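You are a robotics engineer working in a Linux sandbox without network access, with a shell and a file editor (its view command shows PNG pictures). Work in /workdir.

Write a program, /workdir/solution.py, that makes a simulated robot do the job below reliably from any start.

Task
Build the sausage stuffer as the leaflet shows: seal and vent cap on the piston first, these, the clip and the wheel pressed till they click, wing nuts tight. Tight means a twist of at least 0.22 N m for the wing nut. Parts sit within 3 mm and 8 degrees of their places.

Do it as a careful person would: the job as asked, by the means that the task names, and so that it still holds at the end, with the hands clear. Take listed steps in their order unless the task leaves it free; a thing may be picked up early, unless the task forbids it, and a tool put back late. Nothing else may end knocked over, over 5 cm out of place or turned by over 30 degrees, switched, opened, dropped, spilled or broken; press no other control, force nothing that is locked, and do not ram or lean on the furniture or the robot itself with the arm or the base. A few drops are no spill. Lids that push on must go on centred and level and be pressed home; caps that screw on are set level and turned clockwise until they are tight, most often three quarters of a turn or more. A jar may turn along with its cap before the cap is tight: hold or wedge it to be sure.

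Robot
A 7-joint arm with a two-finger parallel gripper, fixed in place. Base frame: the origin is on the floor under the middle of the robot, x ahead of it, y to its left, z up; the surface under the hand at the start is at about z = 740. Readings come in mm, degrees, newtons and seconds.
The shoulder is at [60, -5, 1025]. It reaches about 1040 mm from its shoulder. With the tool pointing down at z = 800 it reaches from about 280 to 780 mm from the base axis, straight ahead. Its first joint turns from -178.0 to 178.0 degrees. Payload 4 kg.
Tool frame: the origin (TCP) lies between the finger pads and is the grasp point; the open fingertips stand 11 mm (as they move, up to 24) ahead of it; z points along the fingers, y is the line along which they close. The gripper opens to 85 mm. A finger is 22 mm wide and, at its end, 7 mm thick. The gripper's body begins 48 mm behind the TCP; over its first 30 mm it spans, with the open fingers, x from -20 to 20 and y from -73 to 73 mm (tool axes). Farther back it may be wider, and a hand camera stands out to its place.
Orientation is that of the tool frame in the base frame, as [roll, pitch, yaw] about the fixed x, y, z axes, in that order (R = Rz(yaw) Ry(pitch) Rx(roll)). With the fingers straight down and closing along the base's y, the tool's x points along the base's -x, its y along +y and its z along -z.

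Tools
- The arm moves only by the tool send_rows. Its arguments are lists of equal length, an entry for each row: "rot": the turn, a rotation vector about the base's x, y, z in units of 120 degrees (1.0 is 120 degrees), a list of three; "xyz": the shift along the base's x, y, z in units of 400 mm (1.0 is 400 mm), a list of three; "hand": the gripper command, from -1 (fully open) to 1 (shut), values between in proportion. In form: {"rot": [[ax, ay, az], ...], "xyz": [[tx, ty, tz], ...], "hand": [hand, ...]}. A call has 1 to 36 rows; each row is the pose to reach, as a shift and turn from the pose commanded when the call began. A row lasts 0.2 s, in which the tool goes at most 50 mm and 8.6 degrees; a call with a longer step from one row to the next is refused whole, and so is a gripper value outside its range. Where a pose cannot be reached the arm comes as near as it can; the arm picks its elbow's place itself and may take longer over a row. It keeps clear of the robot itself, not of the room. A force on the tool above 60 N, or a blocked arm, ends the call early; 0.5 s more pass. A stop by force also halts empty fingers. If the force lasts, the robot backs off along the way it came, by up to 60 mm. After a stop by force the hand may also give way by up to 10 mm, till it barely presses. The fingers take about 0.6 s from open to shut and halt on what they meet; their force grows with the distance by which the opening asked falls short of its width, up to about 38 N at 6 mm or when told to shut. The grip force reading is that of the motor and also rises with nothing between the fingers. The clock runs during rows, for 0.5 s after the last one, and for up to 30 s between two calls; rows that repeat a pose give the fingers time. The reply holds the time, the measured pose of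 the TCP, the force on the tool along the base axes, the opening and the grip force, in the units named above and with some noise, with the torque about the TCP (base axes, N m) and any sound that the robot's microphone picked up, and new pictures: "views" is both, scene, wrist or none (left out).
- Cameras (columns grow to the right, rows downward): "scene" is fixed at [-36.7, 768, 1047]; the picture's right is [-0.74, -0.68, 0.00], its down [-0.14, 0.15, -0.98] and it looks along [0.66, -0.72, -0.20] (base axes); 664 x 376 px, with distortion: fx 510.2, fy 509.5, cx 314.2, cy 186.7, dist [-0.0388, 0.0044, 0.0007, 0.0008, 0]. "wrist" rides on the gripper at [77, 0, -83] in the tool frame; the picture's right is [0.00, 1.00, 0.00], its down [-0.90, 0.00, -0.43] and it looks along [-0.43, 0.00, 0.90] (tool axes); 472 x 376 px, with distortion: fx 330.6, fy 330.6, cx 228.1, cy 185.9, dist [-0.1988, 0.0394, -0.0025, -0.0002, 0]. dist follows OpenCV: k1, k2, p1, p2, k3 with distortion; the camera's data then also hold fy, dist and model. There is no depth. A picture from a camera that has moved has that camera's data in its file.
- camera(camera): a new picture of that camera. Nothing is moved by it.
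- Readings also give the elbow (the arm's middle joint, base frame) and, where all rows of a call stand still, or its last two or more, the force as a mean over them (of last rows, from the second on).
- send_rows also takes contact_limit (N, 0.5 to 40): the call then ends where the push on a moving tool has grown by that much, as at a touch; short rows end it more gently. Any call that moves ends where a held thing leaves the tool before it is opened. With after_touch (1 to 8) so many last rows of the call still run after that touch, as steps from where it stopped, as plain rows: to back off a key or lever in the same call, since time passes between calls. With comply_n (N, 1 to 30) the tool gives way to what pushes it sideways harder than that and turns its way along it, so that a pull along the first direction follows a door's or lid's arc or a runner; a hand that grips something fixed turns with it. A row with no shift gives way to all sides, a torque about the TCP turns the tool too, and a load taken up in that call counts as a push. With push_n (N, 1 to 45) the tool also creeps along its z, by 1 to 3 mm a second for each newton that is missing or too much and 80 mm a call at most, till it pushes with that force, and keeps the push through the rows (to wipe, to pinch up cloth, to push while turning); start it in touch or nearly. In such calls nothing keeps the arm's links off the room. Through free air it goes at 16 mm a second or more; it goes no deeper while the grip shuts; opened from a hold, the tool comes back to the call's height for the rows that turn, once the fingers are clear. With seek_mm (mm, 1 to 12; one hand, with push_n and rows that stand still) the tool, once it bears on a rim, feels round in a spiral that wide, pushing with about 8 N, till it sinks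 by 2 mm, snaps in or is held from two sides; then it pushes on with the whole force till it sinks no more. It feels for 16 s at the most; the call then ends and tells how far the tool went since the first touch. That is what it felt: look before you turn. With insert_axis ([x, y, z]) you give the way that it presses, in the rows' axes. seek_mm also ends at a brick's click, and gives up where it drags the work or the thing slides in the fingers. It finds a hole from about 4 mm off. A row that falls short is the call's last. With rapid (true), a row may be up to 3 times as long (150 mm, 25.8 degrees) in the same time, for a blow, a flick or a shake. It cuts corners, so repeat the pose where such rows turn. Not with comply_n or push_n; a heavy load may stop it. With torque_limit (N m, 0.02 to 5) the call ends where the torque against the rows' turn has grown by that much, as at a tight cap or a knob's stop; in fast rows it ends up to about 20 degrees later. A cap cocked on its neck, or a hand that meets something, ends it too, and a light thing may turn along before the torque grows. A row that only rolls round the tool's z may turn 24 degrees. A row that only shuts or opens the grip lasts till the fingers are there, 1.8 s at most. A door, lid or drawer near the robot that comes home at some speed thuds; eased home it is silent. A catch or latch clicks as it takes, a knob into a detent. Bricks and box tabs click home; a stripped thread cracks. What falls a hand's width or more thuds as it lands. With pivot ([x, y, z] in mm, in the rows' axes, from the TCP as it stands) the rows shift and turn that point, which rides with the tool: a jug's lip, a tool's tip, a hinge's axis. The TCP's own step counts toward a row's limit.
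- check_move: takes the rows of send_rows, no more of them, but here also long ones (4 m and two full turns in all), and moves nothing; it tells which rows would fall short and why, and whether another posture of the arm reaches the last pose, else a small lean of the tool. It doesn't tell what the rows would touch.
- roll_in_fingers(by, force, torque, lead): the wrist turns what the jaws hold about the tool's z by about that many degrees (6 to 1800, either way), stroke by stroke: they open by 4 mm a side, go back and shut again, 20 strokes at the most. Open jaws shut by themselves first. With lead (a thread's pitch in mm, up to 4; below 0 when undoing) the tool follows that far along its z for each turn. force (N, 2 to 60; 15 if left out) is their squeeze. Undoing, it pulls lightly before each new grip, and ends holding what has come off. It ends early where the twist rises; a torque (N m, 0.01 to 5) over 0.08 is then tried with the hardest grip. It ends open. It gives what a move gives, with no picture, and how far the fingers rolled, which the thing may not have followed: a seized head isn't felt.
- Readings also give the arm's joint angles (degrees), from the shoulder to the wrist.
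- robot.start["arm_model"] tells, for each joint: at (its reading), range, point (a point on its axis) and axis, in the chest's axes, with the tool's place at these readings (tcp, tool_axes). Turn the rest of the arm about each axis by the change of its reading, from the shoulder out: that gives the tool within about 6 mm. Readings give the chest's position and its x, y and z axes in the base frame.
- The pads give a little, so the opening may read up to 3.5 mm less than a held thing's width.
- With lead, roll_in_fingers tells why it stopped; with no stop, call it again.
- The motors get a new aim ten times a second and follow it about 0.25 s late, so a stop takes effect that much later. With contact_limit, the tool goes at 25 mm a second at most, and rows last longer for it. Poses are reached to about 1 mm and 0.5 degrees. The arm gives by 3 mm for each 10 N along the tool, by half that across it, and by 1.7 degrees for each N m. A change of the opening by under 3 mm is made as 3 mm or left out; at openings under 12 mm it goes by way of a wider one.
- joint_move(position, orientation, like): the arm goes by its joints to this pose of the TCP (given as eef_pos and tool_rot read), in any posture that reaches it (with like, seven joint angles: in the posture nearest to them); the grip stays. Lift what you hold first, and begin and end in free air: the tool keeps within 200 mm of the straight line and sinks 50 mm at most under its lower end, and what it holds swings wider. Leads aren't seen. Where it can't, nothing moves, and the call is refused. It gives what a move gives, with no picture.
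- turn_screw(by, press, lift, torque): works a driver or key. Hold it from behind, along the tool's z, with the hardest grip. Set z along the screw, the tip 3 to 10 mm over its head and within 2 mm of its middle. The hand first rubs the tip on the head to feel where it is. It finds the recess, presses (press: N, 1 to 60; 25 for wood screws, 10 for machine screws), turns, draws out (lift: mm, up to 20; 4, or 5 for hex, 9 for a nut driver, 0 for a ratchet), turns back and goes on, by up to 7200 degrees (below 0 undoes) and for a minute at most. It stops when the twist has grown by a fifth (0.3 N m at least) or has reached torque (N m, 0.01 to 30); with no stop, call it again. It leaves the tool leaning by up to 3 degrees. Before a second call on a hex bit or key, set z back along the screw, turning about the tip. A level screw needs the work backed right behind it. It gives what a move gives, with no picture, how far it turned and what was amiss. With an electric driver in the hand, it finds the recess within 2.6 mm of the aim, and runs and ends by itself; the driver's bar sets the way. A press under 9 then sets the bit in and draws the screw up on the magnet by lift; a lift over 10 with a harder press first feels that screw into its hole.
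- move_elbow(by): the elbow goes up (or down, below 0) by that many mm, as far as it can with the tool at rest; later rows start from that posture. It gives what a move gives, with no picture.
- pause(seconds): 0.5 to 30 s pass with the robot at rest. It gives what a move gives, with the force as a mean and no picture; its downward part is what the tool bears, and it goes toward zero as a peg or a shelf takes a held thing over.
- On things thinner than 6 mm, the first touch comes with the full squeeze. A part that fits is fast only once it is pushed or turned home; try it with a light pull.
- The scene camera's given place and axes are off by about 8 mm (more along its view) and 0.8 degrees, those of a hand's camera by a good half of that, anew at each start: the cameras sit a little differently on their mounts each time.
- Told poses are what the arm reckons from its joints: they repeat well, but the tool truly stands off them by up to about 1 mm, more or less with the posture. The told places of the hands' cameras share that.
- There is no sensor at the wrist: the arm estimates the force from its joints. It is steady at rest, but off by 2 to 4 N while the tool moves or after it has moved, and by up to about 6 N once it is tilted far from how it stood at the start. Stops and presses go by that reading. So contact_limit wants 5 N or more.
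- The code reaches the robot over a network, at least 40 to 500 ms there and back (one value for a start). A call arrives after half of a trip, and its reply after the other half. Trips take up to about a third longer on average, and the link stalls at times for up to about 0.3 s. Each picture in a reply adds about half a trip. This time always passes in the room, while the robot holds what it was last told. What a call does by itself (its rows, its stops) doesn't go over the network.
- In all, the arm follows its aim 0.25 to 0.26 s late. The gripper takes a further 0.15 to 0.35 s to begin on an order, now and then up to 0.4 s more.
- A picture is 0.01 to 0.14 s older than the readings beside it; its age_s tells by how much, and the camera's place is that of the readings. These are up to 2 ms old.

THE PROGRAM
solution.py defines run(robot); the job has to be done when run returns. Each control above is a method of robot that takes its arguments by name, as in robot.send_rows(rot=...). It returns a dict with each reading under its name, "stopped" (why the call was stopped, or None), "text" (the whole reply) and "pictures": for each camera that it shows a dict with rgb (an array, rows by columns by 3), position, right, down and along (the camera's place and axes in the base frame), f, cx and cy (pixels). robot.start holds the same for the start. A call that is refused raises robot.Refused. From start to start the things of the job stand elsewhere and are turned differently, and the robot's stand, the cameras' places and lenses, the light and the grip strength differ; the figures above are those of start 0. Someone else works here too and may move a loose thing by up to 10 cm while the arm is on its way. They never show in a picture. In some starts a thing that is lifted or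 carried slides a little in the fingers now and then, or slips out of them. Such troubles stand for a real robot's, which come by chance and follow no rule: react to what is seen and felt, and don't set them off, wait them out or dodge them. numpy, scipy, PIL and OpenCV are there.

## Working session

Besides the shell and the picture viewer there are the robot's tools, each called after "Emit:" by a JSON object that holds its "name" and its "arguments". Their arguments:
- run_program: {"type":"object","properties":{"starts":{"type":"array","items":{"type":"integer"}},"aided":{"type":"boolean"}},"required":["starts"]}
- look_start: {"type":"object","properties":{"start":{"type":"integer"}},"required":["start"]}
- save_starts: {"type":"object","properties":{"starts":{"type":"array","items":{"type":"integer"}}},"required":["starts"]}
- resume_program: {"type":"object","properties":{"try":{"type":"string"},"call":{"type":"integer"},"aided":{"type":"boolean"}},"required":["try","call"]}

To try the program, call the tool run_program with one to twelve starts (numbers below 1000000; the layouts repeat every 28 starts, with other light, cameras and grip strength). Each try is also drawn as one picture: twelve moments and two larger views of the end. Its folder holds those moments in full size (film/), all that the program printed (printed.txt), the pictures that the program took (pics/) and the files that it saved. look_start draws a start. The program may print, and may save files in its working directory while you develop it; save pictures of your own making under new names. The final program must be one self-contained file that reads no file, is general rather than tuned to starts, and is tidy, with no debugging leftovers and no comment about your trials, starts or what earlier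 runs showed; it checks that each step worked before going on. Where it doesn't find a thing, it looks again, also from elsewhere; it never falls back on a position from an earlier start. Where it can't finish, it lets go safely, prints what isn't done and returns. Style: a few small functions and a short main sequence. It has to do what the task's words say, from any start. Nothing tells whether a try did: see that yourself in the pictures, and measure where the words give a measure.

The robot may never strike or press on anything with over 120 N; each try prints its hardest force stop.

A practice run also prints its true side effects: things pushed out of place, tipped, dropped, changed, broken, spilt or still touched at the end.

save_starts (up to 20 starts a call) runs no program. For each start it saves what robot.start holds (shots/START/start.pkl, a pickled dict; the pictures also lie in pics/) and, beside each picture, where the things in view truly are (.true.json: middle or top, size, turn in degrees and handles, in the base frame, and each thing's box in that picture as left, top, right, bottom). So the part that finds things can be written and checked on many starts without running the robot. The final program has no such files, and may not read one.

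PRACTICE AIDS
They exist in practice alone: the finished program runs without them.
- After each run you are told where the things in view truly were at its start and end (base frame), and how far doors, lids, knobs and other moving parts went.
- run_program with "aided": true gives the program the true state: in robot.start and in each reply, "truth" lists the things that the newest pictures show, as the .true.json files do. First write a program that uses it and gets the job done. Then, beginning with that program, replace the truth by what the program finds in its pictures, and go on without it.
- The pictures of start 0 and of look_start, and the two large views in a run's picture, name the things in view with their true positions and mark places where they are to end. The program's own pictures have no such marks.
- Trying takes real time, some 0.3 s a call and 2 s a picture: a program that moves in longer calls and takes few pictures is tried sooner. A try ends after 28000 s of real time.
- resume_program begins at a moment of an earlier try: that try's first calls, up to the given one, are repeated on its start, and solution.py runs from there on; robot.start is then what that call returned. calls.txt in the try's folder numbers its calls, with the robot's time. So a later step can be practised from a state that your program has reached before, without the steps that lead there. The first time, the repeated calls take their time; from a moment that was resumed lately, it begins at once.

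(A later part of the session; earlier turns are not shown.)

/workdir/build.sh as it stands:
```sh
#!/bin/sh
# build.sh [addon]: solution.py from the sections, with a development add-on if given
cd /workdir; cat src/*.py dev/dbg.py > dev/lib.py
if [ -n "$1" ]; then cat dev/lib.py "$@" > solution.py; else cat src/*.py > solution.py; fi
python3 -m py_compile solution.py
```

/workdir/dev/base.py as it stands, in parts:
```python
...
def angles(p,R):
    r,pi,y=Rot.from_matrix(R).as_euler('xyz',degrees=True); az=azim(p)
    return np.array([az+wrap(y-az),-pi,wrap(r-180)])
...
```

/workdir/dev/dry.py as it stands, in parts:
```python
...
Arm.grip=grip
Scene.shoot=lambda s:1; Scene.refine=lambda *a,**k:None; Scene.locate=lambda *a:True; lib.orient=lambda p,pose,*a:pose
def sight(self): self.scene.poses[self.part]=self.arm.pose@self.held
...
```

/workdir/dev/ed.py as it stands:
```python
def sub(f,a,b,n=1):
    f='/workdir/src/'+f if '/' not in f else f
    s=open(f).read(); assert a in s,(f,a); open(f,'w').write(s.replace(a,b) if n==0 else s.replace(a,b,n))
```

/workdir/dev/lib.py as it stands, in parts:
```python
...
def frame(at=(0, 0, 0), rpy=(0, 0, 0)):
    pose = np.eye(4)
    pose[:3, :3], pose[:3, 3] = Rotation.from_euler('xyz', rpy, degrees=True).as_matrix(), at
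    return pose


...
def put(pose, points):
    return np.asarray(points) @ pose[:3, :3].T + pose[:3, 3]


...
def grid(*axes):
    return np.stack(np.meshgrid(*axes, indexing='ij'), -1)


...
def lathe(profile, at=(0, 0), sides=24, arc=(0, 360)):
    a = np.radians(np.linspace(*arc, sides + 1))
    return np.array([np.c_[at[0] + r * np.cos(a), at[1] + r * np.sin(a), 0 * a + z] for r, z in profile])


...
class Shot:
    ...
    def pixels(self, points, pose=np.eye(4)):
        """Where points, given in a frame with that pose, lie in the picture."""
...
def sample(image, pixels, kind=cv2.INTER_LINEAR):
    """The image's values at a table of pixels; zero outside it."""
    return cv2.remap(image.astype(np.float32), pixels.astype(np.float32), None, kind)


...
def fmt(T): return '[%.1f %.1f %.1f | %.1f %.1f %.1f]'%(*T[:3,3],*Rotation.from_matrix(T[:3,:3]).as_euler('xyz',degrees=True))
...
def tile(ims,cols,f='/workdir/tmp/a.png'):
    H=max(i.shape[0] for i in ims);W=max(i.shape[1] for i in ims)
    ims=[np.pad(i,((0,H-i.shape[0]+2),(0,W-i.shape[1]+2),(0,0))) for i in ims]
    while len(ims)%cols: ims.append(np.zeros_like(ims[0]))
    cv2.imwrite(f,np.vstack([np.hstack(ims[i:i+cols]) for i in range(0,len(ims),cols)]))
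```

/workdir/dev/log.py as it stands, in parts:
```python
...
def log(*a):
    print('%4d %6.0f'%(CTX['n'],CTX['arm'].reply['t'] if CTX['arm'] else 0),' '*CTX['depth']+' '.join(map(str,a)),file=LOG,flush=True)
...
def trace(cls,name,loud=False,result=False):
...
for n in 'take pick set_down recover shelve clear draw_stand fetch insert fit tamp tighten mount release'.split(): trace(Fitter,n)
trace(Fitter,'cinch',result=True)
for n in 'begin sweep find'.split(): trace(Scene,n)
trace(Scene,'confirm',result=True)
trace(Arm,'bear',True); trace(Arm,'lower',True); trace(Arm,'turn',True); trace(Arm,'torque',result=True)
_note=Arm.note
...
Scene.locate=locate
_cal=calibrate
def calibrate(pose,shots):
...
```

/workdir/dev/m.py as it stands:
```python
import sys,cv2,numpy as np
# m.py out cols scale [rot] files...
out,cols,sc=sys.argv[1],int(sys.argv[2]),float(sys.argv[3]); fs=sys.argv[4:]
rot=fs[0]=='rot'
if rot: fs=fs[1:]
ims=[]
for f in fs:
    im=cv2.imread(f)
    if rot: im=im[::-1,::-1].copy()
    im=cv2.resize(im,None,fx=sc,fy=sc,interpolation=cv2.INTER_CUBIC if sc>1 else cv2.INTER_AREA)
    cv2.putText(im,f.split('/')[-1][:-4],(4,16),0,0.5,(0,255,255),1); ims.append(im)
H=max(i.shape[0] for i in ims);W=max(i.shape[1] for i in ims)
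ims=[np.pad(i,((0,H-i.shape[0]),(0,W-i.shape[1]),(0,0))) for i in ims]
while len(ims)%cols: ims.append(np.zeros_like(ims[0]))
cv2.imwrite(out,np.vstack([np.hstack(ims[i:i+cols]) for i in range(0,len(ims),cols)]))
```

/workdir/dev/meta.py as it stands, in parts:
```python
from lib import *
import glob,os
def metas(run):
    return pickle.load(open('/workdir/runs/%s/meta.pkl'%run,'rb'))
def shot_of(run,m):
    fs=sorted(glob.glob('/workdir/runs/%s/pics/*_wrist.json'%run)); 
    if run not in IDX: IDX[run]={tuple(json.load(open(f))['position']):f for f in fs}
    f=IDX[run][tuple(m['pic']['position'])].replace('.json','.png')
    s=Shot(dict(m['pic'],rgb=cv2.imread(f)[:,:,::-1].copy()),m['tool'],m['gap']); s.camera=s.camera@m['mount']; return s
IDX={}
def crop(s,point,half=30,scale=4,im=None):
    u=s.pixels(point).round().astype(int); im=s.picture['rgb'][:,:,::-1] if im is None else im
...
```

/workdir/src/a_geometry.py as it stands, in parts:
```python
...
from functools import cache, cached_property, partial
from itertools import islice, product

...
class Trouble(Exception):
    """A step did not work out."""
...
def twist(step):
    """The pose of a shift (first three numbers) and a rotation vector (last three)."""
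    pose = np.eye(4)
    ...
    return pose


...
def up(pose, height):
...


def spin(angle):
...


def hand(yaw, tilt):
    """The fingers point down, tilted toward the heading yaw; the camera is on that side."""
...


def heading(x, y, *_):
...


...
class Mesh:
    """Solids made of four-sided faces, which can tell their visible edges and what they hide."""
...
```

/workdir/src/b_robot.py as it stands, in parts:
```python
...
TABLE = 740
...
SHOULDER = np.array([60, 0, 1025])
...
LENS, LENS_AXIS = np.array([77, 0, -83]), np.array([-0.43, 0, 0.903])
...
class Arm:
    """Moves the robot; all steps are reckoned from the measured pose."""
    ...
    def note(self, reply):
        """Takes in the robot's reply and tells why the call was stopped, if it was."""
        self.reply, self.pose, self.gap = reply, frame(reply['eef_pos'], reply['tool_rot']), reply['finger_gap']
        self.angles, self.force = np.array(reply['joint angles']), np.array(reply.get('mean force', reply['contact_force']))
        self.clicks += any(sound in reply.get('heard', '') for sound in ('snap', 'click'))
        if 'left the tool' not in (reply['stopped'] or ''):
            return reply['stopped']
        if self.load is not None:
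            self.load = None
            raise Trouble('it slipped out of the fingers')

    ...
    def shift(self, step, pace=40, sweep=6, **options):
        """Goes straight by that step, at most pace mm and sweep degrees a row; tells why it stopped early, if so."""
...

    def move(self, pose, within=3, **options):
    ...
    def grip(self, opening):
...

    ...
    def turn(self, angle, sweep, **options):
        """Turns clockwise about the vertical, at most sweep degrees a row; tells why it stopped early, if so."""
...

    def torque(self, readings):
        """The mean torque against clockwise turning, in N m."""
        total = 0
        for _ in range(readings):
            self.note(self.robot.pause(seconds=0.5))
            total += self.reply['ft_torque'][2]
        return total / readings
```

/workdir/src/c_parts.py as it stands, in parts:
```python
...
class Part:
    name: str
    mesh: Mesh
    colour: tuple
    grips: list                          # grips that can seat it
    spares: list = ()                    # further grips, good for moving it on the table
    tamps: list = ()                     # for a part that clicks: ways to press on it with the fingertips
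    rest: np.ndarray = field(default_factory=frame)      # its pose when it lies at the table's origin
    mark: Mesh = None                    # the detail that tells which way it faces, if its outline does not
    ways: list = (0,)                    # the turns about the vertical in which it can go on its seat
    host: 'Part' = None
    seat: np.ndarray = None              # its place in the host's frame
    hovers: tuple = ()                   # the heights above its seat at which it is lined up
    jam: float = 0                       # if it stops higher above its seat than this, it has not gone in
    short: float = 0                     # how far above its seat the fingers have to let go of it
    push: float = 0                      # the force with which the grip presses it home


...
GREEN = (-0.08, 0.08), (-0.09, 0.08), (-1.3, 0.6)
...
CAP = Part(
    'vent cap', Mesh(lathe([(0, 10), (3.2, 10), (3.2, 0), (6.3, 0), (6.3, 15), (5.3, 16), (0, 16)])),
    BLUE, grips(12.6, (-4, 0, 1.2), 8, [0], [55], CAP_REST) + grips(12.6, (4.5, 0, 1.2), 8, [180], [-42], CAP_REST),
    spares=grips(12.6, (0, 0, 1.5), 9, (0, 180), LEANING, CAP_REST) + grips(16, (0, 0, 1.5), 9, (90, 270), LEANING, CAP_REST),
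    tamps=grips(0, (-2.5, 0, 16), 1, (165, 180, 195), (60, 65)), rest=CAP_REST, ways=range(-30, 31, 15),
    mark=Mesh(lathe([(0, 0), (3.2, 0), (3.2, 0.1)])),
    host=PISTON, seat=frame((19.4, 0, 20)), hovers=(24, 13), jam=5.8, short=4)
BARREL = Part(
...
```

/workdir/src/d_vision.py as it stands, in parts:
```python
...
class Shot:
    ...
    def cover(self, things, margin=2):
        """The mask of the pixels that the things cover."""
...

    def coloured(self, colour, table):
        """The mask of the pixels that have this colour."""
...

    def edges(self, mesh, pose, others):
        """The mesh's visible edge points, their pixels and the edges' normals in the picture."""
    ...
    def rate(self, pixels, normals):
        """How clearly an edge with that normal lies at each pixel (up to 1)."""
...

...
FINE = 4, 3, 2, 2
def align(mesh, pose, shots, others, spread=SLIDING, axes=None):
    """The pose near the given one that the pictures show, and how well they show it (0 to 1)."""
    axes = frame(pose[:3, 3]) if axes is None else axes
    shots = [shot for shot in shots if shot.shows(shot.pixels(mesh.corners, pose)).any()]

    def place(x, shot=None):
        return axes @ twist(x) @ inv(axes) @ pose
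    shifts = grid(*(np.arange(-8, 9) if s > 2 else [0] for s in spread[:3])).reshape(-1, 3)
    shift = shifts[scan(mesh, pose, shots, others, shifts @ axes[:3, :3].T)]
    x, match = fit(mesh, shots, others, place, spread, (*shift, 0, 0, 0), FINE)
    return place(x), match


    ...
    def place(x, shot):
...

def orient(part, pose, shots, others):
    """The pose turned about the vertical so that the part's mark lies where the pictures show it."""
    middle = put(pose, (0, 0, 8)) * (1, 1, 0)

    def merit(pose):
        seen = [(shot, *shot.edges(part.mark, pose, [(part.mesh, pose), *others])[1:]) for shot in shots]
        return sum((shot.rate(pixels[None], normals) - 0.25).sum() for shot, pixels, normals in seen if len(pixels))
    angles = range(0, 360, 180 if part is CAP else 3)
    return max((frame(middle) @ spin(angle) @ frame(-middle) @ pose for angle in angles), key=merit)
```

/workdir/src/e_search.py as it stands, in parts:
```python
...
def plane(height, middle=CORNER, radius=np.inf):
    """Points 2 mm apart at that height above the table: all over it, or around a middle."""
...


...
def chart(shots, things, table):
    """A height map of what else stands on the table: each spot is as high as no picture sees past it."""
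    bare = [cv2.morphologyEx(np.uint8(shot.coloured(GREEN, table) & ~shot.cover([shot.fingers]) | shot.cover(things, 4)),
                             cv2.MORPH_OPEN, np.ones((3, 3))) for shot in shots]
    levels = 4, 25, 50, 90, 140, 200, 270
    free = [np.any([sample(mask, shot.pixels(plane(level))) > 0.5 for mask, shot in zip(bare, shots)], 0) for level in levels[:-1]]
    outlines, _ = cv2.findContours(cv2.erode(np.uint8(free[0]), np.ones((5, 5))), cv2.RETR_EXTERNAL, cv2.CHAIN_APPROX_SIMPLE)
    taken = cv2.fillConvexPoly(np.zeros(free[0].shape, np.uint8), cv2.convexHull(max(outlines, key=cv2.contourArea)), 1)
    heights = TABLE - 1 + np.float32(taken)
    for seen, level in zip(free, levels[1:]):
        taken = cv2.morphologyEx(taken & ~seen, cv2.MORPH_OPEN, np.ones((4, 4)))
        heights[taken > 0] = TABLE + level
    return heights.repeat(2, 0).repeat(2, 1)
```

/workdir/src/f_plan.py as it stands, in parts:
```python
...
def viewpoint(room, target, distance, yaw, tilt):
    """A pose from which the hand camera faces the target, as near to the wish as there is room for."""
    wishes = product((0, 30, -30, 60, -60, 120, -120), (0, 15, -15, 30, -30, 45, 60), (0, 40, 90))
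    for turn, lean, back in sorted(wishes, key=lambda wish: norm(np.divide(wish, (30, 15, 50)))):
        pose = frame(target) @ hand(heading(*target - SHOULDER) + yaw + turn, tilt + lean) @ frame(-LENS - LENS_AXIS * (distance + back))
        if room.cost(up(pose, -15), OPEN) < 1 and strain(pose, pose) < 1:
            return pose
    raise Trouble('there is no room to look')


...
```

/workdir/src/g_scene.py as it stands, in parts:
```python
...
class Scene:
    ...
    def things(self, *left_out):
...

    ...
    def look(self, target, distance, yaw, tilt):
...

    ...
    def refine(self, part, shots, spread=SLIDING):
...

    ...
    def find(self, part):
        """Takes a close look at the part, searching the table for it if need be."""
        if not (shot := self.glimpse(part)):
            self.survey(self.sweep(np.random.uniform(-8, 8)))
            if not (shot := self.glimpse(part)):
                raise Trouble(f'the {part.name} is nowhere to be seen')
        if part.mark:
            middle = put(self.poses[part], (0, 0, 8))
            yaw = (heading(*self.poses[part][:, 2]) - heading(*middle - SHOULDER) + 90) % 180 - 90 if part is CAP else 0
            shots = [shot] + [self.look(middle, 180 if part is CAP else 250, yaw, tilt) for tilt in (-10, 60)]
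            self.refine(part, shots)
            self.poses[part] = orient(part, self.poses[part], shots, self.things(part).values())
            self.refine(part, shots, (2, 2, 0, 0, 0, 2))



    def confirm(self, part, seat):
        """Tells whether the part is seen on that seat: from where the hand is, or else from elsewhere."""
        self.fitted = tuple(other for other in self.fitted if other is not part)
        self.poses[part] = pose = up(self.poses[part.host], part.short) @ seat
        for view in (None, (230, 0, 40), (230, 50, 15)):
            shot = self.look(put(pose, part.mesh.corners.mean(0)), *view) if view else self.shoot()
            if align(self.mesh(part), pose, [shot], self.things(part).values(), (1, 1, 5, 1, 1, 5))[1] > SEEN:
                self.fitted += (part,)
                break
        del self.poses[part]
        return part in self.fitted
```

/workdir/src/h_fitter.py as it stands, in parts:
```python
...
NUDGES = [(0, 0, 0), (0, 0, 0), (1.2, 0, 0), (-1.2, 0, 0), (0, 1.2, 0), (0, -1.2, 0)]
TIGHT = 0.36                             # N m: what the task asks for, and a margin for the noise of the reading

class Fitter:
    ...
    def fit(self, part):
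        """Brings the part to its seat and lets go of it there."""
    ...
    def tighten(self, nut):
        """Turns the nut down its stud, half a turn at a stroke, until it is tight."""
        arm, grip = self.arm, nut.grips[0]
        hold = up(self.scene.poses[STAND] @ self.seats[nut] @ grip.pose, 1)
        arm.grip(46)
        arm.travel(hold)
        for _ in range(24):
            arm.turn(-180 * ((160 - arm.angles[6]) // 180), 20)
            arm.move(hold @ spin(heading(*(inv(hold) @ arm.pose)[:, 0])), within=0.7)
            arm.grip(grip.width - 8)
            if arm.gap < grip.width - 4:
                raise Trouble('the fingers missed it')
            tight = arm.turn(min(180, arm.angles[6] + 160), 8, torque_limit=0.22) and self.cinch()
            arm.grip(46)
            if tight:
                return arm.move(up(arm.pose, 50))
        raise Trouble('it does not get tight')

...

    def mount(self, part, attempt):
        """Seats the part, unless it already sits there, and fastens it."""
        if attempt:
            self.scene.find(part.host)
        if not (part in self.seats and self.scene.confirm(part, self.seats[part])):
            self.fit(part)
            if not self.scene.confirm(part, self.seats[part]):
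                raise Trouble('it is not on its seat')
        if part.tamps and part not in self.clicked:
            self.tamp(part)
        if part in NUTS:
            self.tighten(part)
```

View /workdir/tmp/a.png

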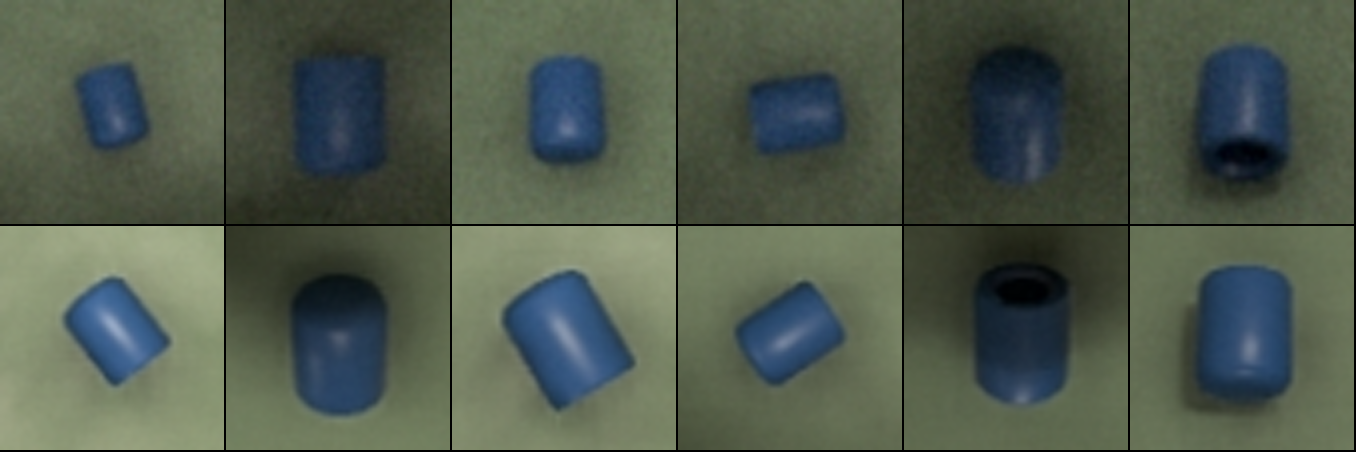

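View /workdir/tmp/b.png

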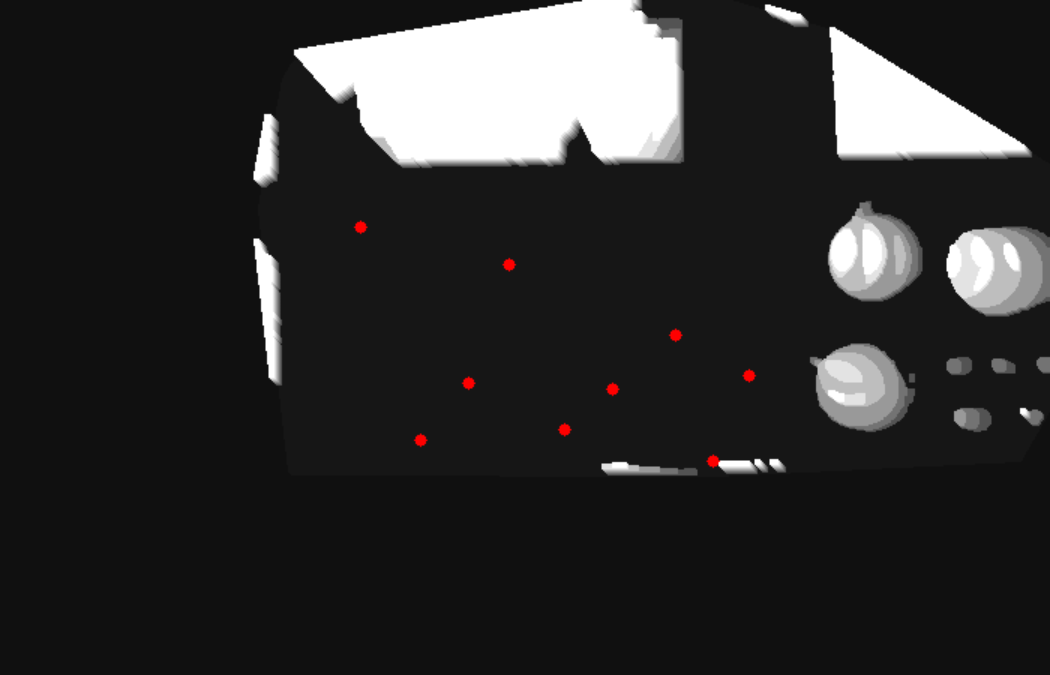

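```bash
cd /workdir/dev; cat > o4.py <<'E'
from meta import *
import re
for run in '023_start1','023_start0','023_start11','022_start4':
    M=metas(run); L=open('/workdir/runs/%s/log.txt'%run).read().split('\n'); done=0
    for a,b in zip(L,L[1:]):
        if 'align vent' in a and 'align vent' in b and done<7:
            done+=1; n=int(a.split()[0]); x=[float(v) for v in re.search(r'\[(.*)\]',a).group(1).replace('|','').split()]; pose=frame(x[:3],x[3:])
            k=[m['n'] for m in M].index(n); out=[]
            for flip in 0,1:
                P=pose@frame((0,0,16),(180,0,0)) if flip else pose
                for m in M[k-2:k+1]:
                    s=shot_of(run,m); eye=put(inv(P),s.camera[:3,3]); f=-eye[2]/norm(eye)
                    if f>.1:
                        h,r=(sample(s.image,s.pixels(lathe([(r,0)]),P))[...,2].mean() for r in (1.2,4.8)); out.append('%d: f%.2f c%.2f (%.0f)'%(flip,f,np.log(r/h),r))
            print(run,n,a.split('yaw')[1],*out,sep='  ')
E
python3 o4.py
```

```text
023_start1  147   12/12 tilt 88  1: f0.32 c0.14 (72)
023_start1  195   11/12 tilt 88  1: f0.32 c0.16 (66)
023_start1  245   135/135 tilt 88  0: f0.55 c0.37 (36)  1: f0.53 c0.06 (36)
023_start1  360   134/134 tilt 88  0: f0.56 c0.47 (35)  1: f0.53 c0.06 (34)
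023_start1  478   134/134 tilt 88  0: f0.56 c0.56 (42)  1: f0.53 c0.15 (39)
023_start1  530   17/16 tilt 88  0: f0.53 c1.59 (34)  1: f0.56 c0.10 (41)
023_start0  139   -151/-151 tilt 88  1: f0.54 c0.22 (36)
023_start0  188   -14/-15 tilt 88  0: f0.55 c1.96 (29)  1: f0.30 c0.09 (64)
023_start0  236   -76/-75 tilt 88  0: f0.54 c0.46 (67)  1: f0.55 c0.08 (54)
023_start11  138   -64/116 tilt 88  0: f0.10 c-0.02 (68)
023_start11  186   105/105 tilt 88  0: f0.54 c1.04 (57)  1: f0.54 c0.27 (34)
023_start11  233   -75/14 tilt 90  0: f0.54 c1.30 (22)  1: f0.29 c0.21 (85)
023_start11  281   104/-165 tilt 90  0: f0.54 c0.73 (57)  1: f0.54 c0.34 (34)
023_start11  330   -75/14 tilt 89  0: f0.54 c1.10 (22)  1: f0.30 c0.17 (81)
023_start11  379   104/-166 tilt 89  0: f0.54 c0.84 (49)  1: f0.54 c0.27 (38)
023_start11  428   103/13 tilt 89  0: f0.54 c0.18 (72)  1: f0.54 c0.95 (19)
022_start4  263   -150/-150 tilt 88  1: f0.24 c0.08 (37)
022_start4  311   4/-150 tilt 88  0: f0.27 c-0.12 (38)  1: f0.31 c0.10 (90)
022_start4  361   -148/-150 tilt 88  0: f0.30 c0.10 (74)  1: f0.25 c0.04 (44)
022_start4  409   -149/-150 tilt 88  0: f0.31 c0.20 (78)  1: f0.24 c0.03 (38)
022_start4  460   29/-150 tilt 88  0: f0.27 c0.11 (41)  1: f0.38 c0.28 (63)
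022_start4  511   -149/-150 tilt 88  0: f0.30 c0.20 (78)  1: f0.24 c-0.00 (46)
022_start4  559   -149/-150 tilt 88  0: f0.31 c0.11 (74)  1: f0.24 c0.06 (42)
```

```bash
cd /workdir/dev; python3 - <<'E'
s=open('o4.py').read()
a=s.index("                        h,r="); b=s.index("            print(run")
s=s[:a]+"""                        g=grid(np.arange(-2.5,2.6,.5),np.arange(-6,6.1,.5),[0])[:,:,0]; v=cv2.blur(sample(s.image,s.pixels(g,P))[...,2],(3,3))+4
                        c=np.log(np.minimum(v[:,:8].max(1),v[:,-8:].max(1))/v[:,9:-9].min(1)).max(); out.append('%d: f%.2f c%.2f'%(flip,f,c))
                        if len(ims)<48: im=crop(s,put(P,(0,0,0)),16,5); im=np.uint8(255*(im/255.)**.6); cv2.putText(im,'%.2f %.2f'%(f,c),(2,12),0,.45,(255,255,255)); ims.append(im)
"""+s[b:]+"tile(ims,8)\n"
s=s.replace("import re","import re; ims=[]")
open('o4.py','w').write(s)
E
python3 o4.py
```

```text
023_start1  147   12/12 tilt 88  1: f0.32 c0.14
023_start1  195   11/12 tilt 88  1: f0.32 c0.21
023_start1  245   135/135 tilt 88  0: f0.55 c1.18  1: f0.53 c0.17
023_start1  360   134/134 tilt 88  0: f0.56 c1.15  1: f0.53 c0.30
023_start1  478   134/134 tilt 88  0: f0.56 c1.03  1: f0.53 c0.30
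023_start1  530   17/16 tilt 88  0: f0.53 c1.73  1: f0.56 c0.15
023_start0  139   -151/-151 tilt 88  1: f0.54 c0.40
023_start0  188   -14/-15 tilt 88  0: f0.55 c1.48  1: f0.30 c0.00
023_start0  236   -76/-75 tilt 88  0: f0.54 c0.80  1: f0.55 c0.01
023_start11  138   -64/116 tilt 88  0: f0.10 c-0.04
023_start11  186   105/105 tilt 88  0: f0.54 c1.85  1: f0.54 c0.50
023_start11  233   -75/14 tilt 90  0: f0.54 c1.57  1: f0.29 c0.20
023_start11  281   104/-165 tilt 90  0: f0.54 c1.45  1: f0.54 c0.59
023_start11  330   -75/14 tilt 89  0: f0.54 c1.61  1: f0.30 c0.16
023_start11  379   104/-166 tilt 89  0: f0.54 c1.83  1: f0.54 c0.50
023_start11  428   103/13 tilt 89  0: f0.54 c0.21  1: f0.54 c1.63
022_start4  263   -150/-150 tilt 88  1: f0.24 c0.17
022_start4  311   4/-150 tilt 88  0: f0.27 c-0.04  1: f0.31 c0.18
022_start4  361   -148/-150 tilt 88  0: f0.30 c0.12  1: f0.25 c0.09
022_start4  409   -149/-150 tilt 88  0: f0.31 c0.14  1: f0.24 c0.15
022_start4  460   29/-150 tilt 88  0: f0.27 c0.12  1: f0.38 c0.68
022_start4  511   -149/-150 tilt 88  0: f0.30 c0.08  1: f0.24 c0.16
022_start4  559   -149/-150 tilt 88  0: f0.31 c0.16  1: f0.24 c0.07
```

View /workdir/tmp/a.png

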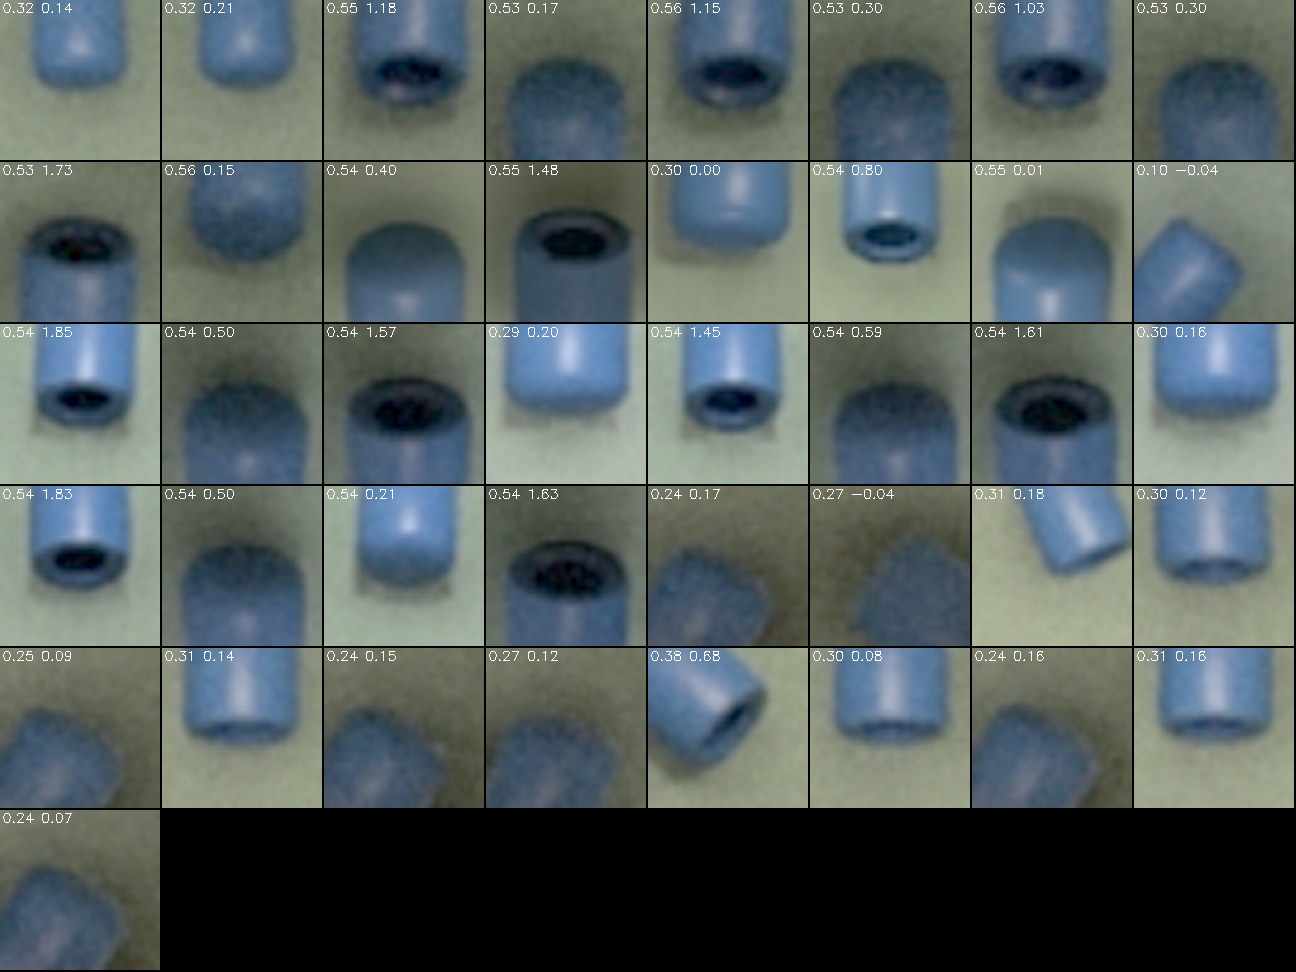

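```bash
cd /workdir; cat > dev/t1.py <<'E'

def run(robot):
    arm=Arm(robot); arm.opening=7.2
    def truth():
        T=robot.camera(camera='wrist')['truth']; print([{k:v for k,v in t.items() if k not in('box','size','foot_top_z')} for t in T if t['name'] in('stuffer stand','wing nut') and t['centre'][2]>800])
    def rest(n): return ' '.join('%.2f'%robot.pause(seconds=0.5)['ft_torque'][2] for _ in range(n))
    truth(); print(rest(8))
    for k in range(8):
        arm.turn(5,5); print('yaw %.1f gap %.1f Tz %.2f'%(arm.reply['tool_rot'][2],arm.gap,arm.reply['ft_torque'][2]),arm.reply.get('heard',''),'|',rest(5))
        if k%2: truth()
    arm.grip(46); truth(); print(rest(12)); print(arm.reply['text'])
    for k in range(6):
        arm.turn(5,5); print('yaw %.1f gap %.1f Tz %.2f'%(arm.reply['tool_rot'][2],arm.gap,arm.reply['ft_torque'][2]),arm.reply.get('heard',''),'|',rest(5))
    print([robot.pause(seconds=5)['ft_torque'][2] for _ in range(6)])
E
./build.sh dev/t1.py
```

```text
(no output)
```

Emit:
{"name": "resume_program", "arguments": {"try": "023_start0", "call": 700, "aided": true}}

```text
start 0: the program ran to its end; ended at 1333 s after 117 calls; force stops 0; side effects: none; picture: runs/024_start0/film.png
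truly, at the start (base frame, mm): stuffer stand middle [606.0, 194.0, 824.0], turned -89.0 degrees; stuffer barrel middle [619.0, 444.0, 797.0], turned 85.0 degrees; stuffing nozzle middle [432.0, 255.0, 751.0], turned -78.0 degrees; stuffer piston middle [647.0, 24.0, 822.0], turned -140.0 degrees; stuffer crosshead middle [460.0, -1.0, 751.0], turned -132.0 degrees; nozzle clip middle [374.0, 342.0, 748.0], turned 55.0 degrees; piston seal middle [530.0, 352.0, 745.0], turned -66.0 degrees; vent cap middle [535.0, -75.0, 746.0], turned -151.0 degrees; wing nut middle [432.0, 155.0, 750.0], turned 88.0 degrees; wing nut middle [376.0, 202.0, 750.0], turned -103.0 degrees; hand wheel middle [567.0, -19.0, 752.0], turned 125.0 degrees; yellow sprouting tier middle [466.0, -240.0, 761.0], turned 61.0 degrees; orange sprouting tier middle [641.0, -264.0, 761.0], turned 11.0 degrees; siphon cap middle [488.0, -378.0, 751.0], turned -89.0 degrees; wooden lid knob middle [418.0, -394.0, 754.0], turned -89.0 degrees
truly, at the end (base frame, mm): stuffer stand middle [615.0, 199.0, 824.0], turned -100.0 degrees; stuffer barrel middle [619.0, 199.0, 811.0], turned -99.0 degrees; stuffing nozzle middle [538.0, 213.0, 771.0], turned -100.0 degrees; stuffer piston middle [624.0, 199.0, 841.0], turned -99.0 degrees; stuffer crosshead middle [624.0, 198.0, 893.0], turned -100.0 degrees; nozzle clip middle [570.0, 207.0, 788.0], turned 79.0 degrees; piston seal middle [624.0, 199.0, 773.0], turned -18.0 degrees; vent cap middle [620.0, 179.0, 787.0], turned -115.0 degrees; wing nut middle [613.0, 136.0, 906.0], turned -129.0 degrees; wing nut middle [376.0, 202.0, 750.0], turned -103.0 degrees; hand wheel middle [567.0, -19.0, 752.0], turned 125.0 degrees; leaflet middle [853.0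, 197.0, 873.0], turned -89.0 degrees; orange sprouting tier middle [641.0, -264.0, 761.0], turned 11.0 degrees; yellow sprouting tier middle [466.0, -240.0, 761.0], turned 61.0 degrees
[{'name': 'stuffer stand', 'centre': [606.0, 193.0, 824.0], 'yaw': -89.0, 'tilt': 0}, {'name': 'wing nut', 'centre': [616.0, 131.0, 906.0], 'yaw': -90.0, 'tilt': 0}]
0.43 0.36 0.38 0.34 0.28 0.35 0.25 0.20
yaw 55.6 gap 16.1 Tz 0.64  | 0.50 0.43 0.45 0.41 0.35
yaw 50.8 gap 16.3 Tz 0.79  | 0.61 0.67 0.60 0.48 0.50
[{'name': 'stuffer stand', 'centre': [606.0, 193.0, 824.0], 'yaw': -89.0, 'tilt': 0}, {'name': 'wing nut', 'centre': [616.0, 131.0, 906.0], 'yaw': -101.0, 'tilt': 0}]
yaw 46.1 gap 16.3 Tz 0.94  | 0.69 0.56 0.64 0.55 0.45
yaw 41.0 gap 16.8 Tz 1.05  | 0.89 0.83 0.71 0.62 0.67
[{'name': 'stuffer stand', 'centre': [606.0, 193.0, 824.0], 'yaw': -89.0, 'tilt': 0}, {'name': 'wing nut', 'centre': [616.0, 131.0, 906.0], 'yaw': -110.0, 'tilt': 0}]
yaw 36.3 gap 17.6 Tz 1.08  | 0.92 0.90 0.80 0.82 0.77
yaw 31.3 gap 18.0 Tz 1.03  | 0.88 0.83 0.85 0.83 0.83
[{'name': 'stuffer stand', 'centre': [607.0, 194.0, 824.0], 'yaw': -92.0, 'tilt': 0}, {'name': 'wing nut', 'centre': [614.0, 132.0, 906.0], 'yaw': -117.0, 'tilt': 0}]
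yaw 26.4 gap 17.6 Tz 0.97  | 0.87 0.83 0.81 0.83 0.75
yaw 21.1 gap 16.8 Tz 0.63  | 0.67 0.67 0.48 0.43 0.57
[{'name': 'stuffer stand', 'centre': [615.0, 199.0, 824.0], 'yaw': -100.0, 'tilt': 0}, {'name': 'wing nut', 'centre': [613.0, 136.0, 906.0], 'yaw': -129.0, 'tilt': 0}]
[{'name': 'stuffer stand', 'centre': [615.0, 199.0, 824.0], 'yaw': -100.0, 'tilt': 0}, {'name': 'wing nut', 'centre': [613.0, 136.0, 906.0], 'yaw': -129.0, 'tilt': 0}]
-0.21 -0.21 -0.20 -0.22 -0.21 -0.21 -0.21 -0.21 -0.21 -0.20 -0.21 -0.21
t: 1245.6
eef_pos: [613.5, 136.8, 922.6]
tool_rot: [-179.9, 0.2, 20.8]
contact_force: [-0.5, -0.7, 0.0]
mean force: [-0.49, -0.47, 0.24]
ft_torque: [0.08, -0.15, -0.2]
finger_gap: 46.0
gripper_force: 0.0
joint angles: [-14.2, 59.3, -71.6, 67.7, 54.6, 86.9, -26.7]
elbow: [404.9, -96.9, 1244.8]
joints allow a turn about the tool's z of: [210.0, -210.0]
chest position: [-0.2, -0.2, 1024.8]
chest axes: [[1.0, 0.0, 0.0], [0.0, 1.0, 0.0], [0.0, 0.0, 1.0]]
yaw 14.0 gap 46.0 Tz -0.16  | -0.19 -0.17 -0.18 -0.19 -0.18
yaw 9.1 gap 46.0 Tz -0.05  | -0.05 -0.06 -0.08 -0.05 -0.07
yaw 4.2 gap 46.0 Tz -0.15  | -0.15 -0.16 -0.13 -0.16 -0.15
yaw -0.7 gap 46.0 Tz -0.09  | -0.13 -0.11 -0.11 -0.10 -0.11
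yaw -5.7 gap 46.0 Tz -0.08  | -0.08 -0.05 -0.07 -0.08 -0.09
yaw -10.7 gap 46.0 Tz -0.12  | -0.13 -0.14 -0.12 -0.13 -0.13
[-0.12, -0.13, -0.15, -0.14, -0.15, -0.15]
```

```bash
cd /workdir/runs/023_start0; python3 ../../dev/m.py /workdir/tmp/a.png 2 0.8 v0312_barrel.jpg v0373_clip.jpg v0351_nozzle.jpg v0255_ventcap.jpg
```

```text
(no output)
```

View /workdir/tmp/a.png

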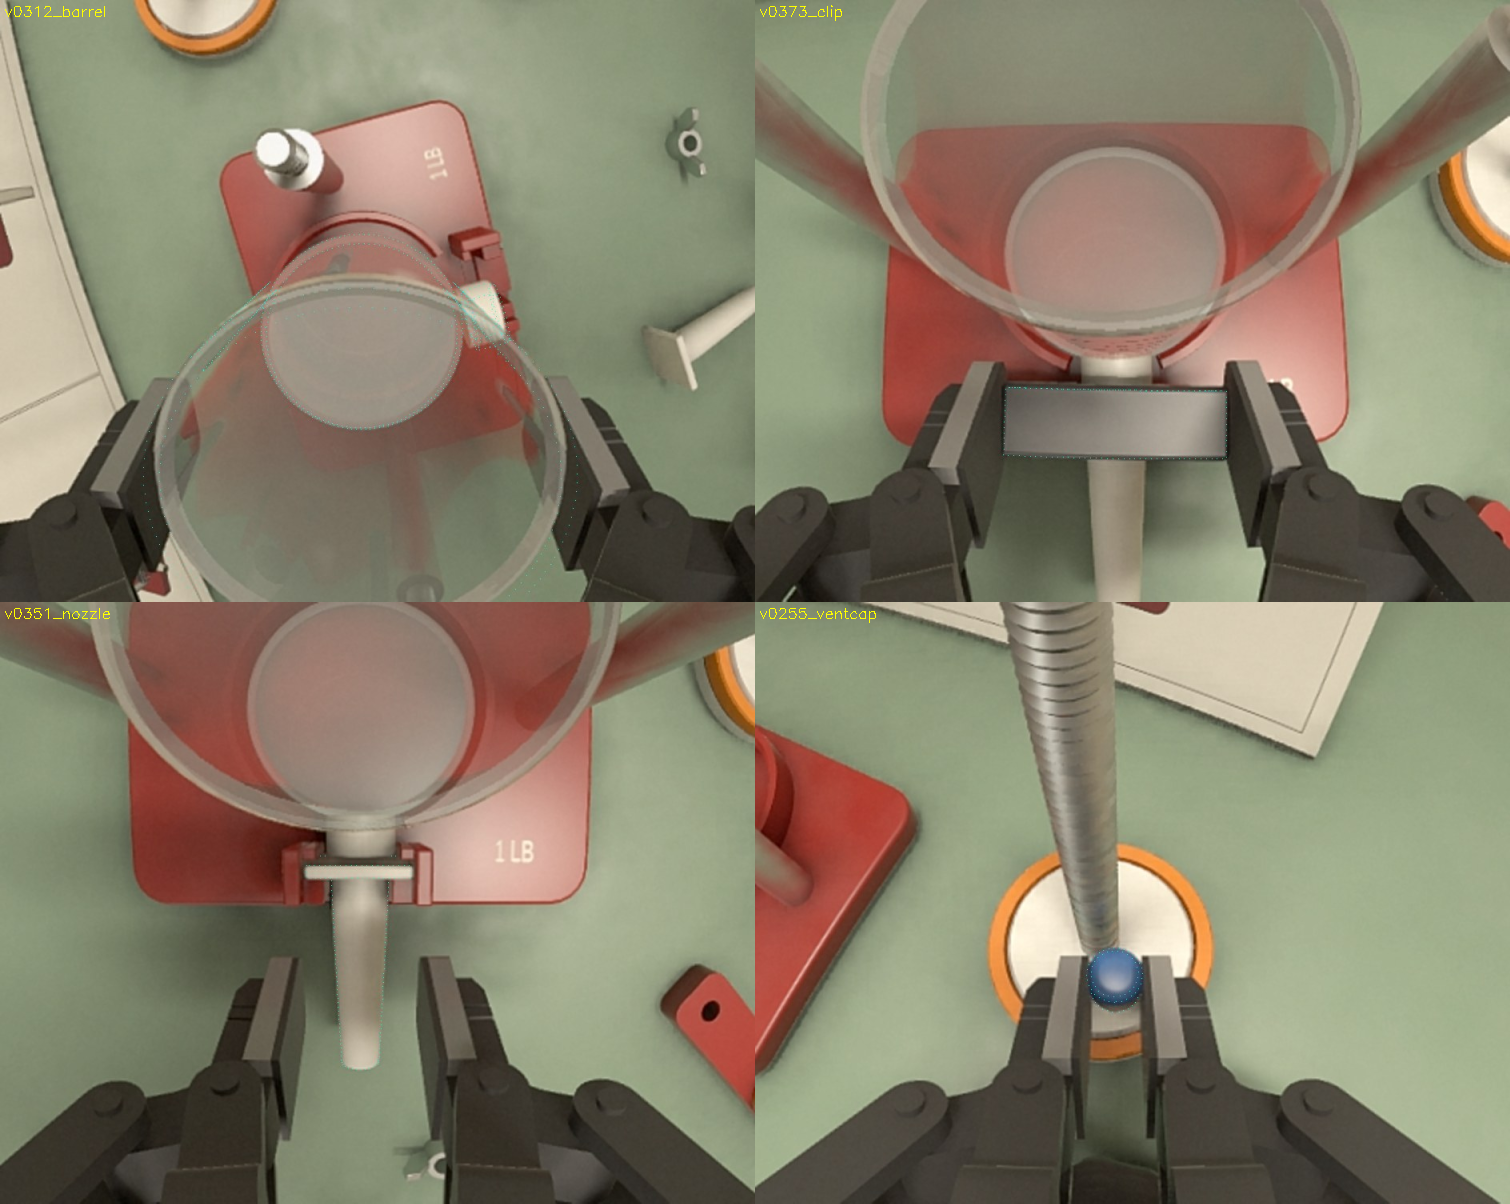

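```bash
cd /workdir/dev; python3 - <<'E'
from ed import *
sub('d_vision.py',"""    x, match = fit(mesh, shots, others, place, spread, (*shift, 0, 0, 0), FINE)
    return place(x), match
""","""    starts = [np.zeros(6), np.r_[shift, 0, 0, 0]][:1 + shift.any()]
    x, match = max((fit(mesh, shots, others, place, spread, start, FINE) for start in starts), key=lambda found: found[1])
    return place(x), match
""")
s=open('/workdir/src/d_vision.py').read()
s=s[:s.index("def orient(")]+'''def orient(part, pose, shots, others):
    """The pose turned about the vertical so that the part's mark lies where the pictures show it."""
    def merit(pose):
        seen = [(shot, *shot.edges(part.mark, pose, [(part.mesh, pose), *others])[1:]) for shot in shots]
        return sum((shot.rate(pixels[None], normals) - 0.25).sum() for shot, pixels, normals in seen if len(pixels))
    return max((pose @ spin(angle) for angle in range(0, 360, 3)), key=merit)


def hollow(pose, shots):
    """How much darker than its rim the middle of the lying cap's end is: over 0.7 at a hole, and just 0.7 if unseen."""
    shot = min(shots, key=lambda shot: put(inv(pose), shot.camera[:3, 3])[2])
    eye = put(inv(pose), shot.camera[:3, 3])
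    if -eye[2] < 0.45 * norm(eye):
        return 0.7
    face = grid(np.arange(-2.5, 2.6, 0.5), np.arange(-6, 6.1, 0.5), [0])[:, :, 0]
    blue = cv2.blur(sample(shot.image, shot.pixels(face, pose))[..., 2], (3, 3)) + 4
    return np.log(np.minimum(blue[:, :8].max(1), blue[:, -8:].max(1)) / blue[:, 9:-9].min(1)).max()
'''
open('/workdir/src/d_vision.py','w').write(s)
sub('c_parts.py',"\n    mark=Mesh(lathe([(0, 0), (3.2, 0), (3.2, 0.1)])),","")
sub('c_parts.py',"# the detail that tells which way it faces, if its outline does not","# the detail that tells which way a round part faces")
s=open('/workdir/src/g_scene.py').read()
a=s.index("        if part.mark:"); b=s.index("    def confirm")
s=s[:a]+'''        middle = put(self.poses[part], (0, 0, 8))
        if part is CAP:
            yaw = (heading(*self.poses[part][:, 2]) - heading(*middle - SHOULDER) + 90) % 180 - 90
            self.refine(part, shots := [shot] + [self.look(middle, 170, yaw, tilt) for tilt in (-15, 65)])
            ends = self.poses[part], self.poses[part] @ frame((0, 0, 16), (180, 0, 0))
            self.poses[part] = max(ends, key=lambda pose: hollow(pose, shots))
        elif part.mark:
            self.refine(part, shots := [shot] + [self.look(middle, 250, 0, tilt) for tilt in (-10, 60)])
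            self.poses[part] = orient(part, self.poses[part], shots, self.things(part).values())
            self.refine(part, shots, (2, 2, 0, 0, 0, 2))

'''+s[b:]
open('/workdir/src/g_scene.py','w').write(s)
sub('f_plan.py',"""    wishes = product((0, 30, -30, 60, -60, 120, -120), (0, 15, -15, 30, -30, 45, 60), (0, 40, 90))
    for turn, lean, back in sorted(wishes, key=lambda wish: norm(np.divide(wish, (30, 15, 50)))):
        pose = frame(target) @ hand(heading(*target - SHOULDER) + yaw + turn, tilt + lean) @ frame(-LENS - LENS_AXIS * (distance + back))
""","""    wishes = product(range(-135, 181, 45), range(-75, 76, 25), range(-30, 31, 10), (0, 40, 90))
    for roll, turn, lean, back in sorted(wishes, key=lambda wish: norm(np.divide(wish, (130, 25, 8, 50)))):
        view = frame(target) @ hand(heading(*target - SHOULDER) + yaw + turn, tilt + lean) @ twist(np.r_[0, 0, 0, LENS_AXIS * roll])
        pose = view @ frame(-LENS - LENS_AXIS * (distance + back))
""")
s=open('/workdir/src/e_search.py').read()
s=s[:s.index("    bare = [cv2")]+'''    def seen(masks, level):
        return np.any([sample(mask, shot.pixels(plane(level))) > 0.5 for mask, shot in zip(masks, shots)], 0)
    greens = [cv2.morphologyEx(np.uint8(shot.coloured(GREEN, table) & ~shot.cover([shot.fingers])), cv2.MORPH_OPEN, np.ones((3, 3)))
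              for shot in shots]
    outlines, _ = cv2.findContours(cv2.erode(np.uint8(seen(greens, 0)), np.ones((9, 9))), cv2.RETR_EXTERNAL, cv2.CHAIN_APPROX_SIMPLE)
    taken = cv2.fillConvexPoly(np.zeros(plane(0).shape[:2], np.uint8), cv2.convexHull(max(outlines, key=cv2.contourArea)), 1)
    heights, clear = TABLE - 1 + np.float32(taken), [green | shot.cover(things, 4) for green, shot in zip(greens, shots)]
    for low, high in pairwise((4, 25, 50, 90, 140, 200, 270)):
        taken = cv2.morphologyEx(taken & ~seen(clear, low), cv2.MORPH_OPEN, np.ones((5, 5)))
        heights[taken > 0] = TABLE + high
    return heights.repeat(2, 0).repeat(2, 1)
'''
open('/workdir/src/e_search.py','w').write(s)
sub('a_geometry.py',"import islice, product","import islice, pairwise, product")
s=open('/workdir/src/h_fitter.py').read()
a=s.index("            tight = arm.turn("); b=s.index("    def mount")
s=s[:a]+'''            stop, torque = arm.turn(min(180, arm.angles[6] + 160), 8, torque_limit=0.45), arm.torque
            arm.grip(46)
            if stop and torque - arm.torque > TIGHT:
                return arm.move(up(arm.pose, 50))
        raise Trouble('it does not get tight')

'''+s[b:]
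s=s.replace("TIGHT = 0.36 ","TIGHT = 0.4  ")
open('/workdir/src/h_fitter.py','w').write(s)
s=open('/workdir/src/b_robot.py').read()
s=s[:s.index("\n    def torque(self")]
s=s.replace("        self.clicks += any(","        self.torque = reply['ft_torque'][2]\n        self.clicks += any(")
open('/workdir/src/b_robot.py','w').write(s)
sub('/workdir/dev/log.py',"trace(Fitter,'cinch',result=True)\n","")
sub('/workdir/dev/log.py',"; trace(Arm,'torque',result=True)","")
sub('/workdir/dev/log.py',"_cal=calibrate","""_hollow=hollow
def hollow(pose,shots):
    r=_hollow(pose,shots); log('hollow %.2f'%r,fmt(pose)); return r
_cal=calibrate""")
sub('/workdir/dev/dry.py',"lib.orient=","lib.hollow=lambda *a:0; lib.orient=")
E
cd ..; ./build.sh dev/log.py; cd dev; export OMP_NUM_THREADS=1 OPENBLAS_NUM_THREADS=1; python3 dry.py 1 4 11 13 & python3 o1.py 0 6; wait
```

```text
019_start33 (2.1 16.4) stan 2/-0 seal 2/-27 vent 1/-178 barr 4/-0 nozz 1/-0 clip 1/-179 pist 1/-40 cros 1/0 wing 1/1 wing 1/1 whee 1/-133
019_start34 (1.9 14.3) stan 1/-0 seal 1/19 vent 3/-176 barr 0/0 nozz 1/-0 clip 1/-0 pist 5/131 cros 0/0 wing 1/-1 wing 1/0 whee 1/173
019_start36 (2.1 17.5) stan 1/0 seal 2/86 vent 3/-175 barr 2/-0 nozz 2/0 clip 2/-180 pist 3/-56 cros 1/-180 wing 1/1 wing 1/-180 whee 1/139
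019_start38 (2.0 16.2) stan 1/-1 seal 1/36 vent 1/0 barr 1/1 nozz 1/0 clip 2/-0 pist 5/139 cros 1/0 wing 1/-0 wing 1/180 whee 1/-95
019_start41 (2.0 13.9) stan 1/-0 seal 2/43 vent 1/3 barr 3/5 nozz 1/-0 clip 2/-180 pist 0/-26 cros 1/-0 wing 1/-180 wing 1/179 whee 1/27
019_start42 (2.0 13.8) stan 2/-0 seal 1/140 vent 1/1 barr 0/0 nozz 1/0 clip 1/0 pist 5/140 cros 1/0 wing 1/-0 wing 2/179 whee 1/128Traceback (most recent call last):
  File "/workdir/dev/dry.py", line 32, in <module>
    f=setup(s); P=f.scene.poses; OUT.clear(); t=time.time()
  File "/workdir/dev/dry.py", line 29, in setup
    T=things(s); P=true_poses(T); f=Fitter(R); f.scene.poses=P; f.scene.clutter=true_clutter(T); return f
                                    ~~~~~~^^^
  File "/workdir/dev/lib.py", line 895, in __init__
    self.arm = Arm(robot)
               ~~~^^^^^^^
  File "/workdir/dev/lib.py", line 228, in __init__
    self.note(robot.start)
    ~~~~~~~~~^^^^^^^^^^^^^
  File "/workdir/dev/lib.py", line 234, in note
    self.torque = reply['ft_torque'][2]
                  ~~~~~^^^^^^^^^^^^^
KeyError: 'ft_torque'
```

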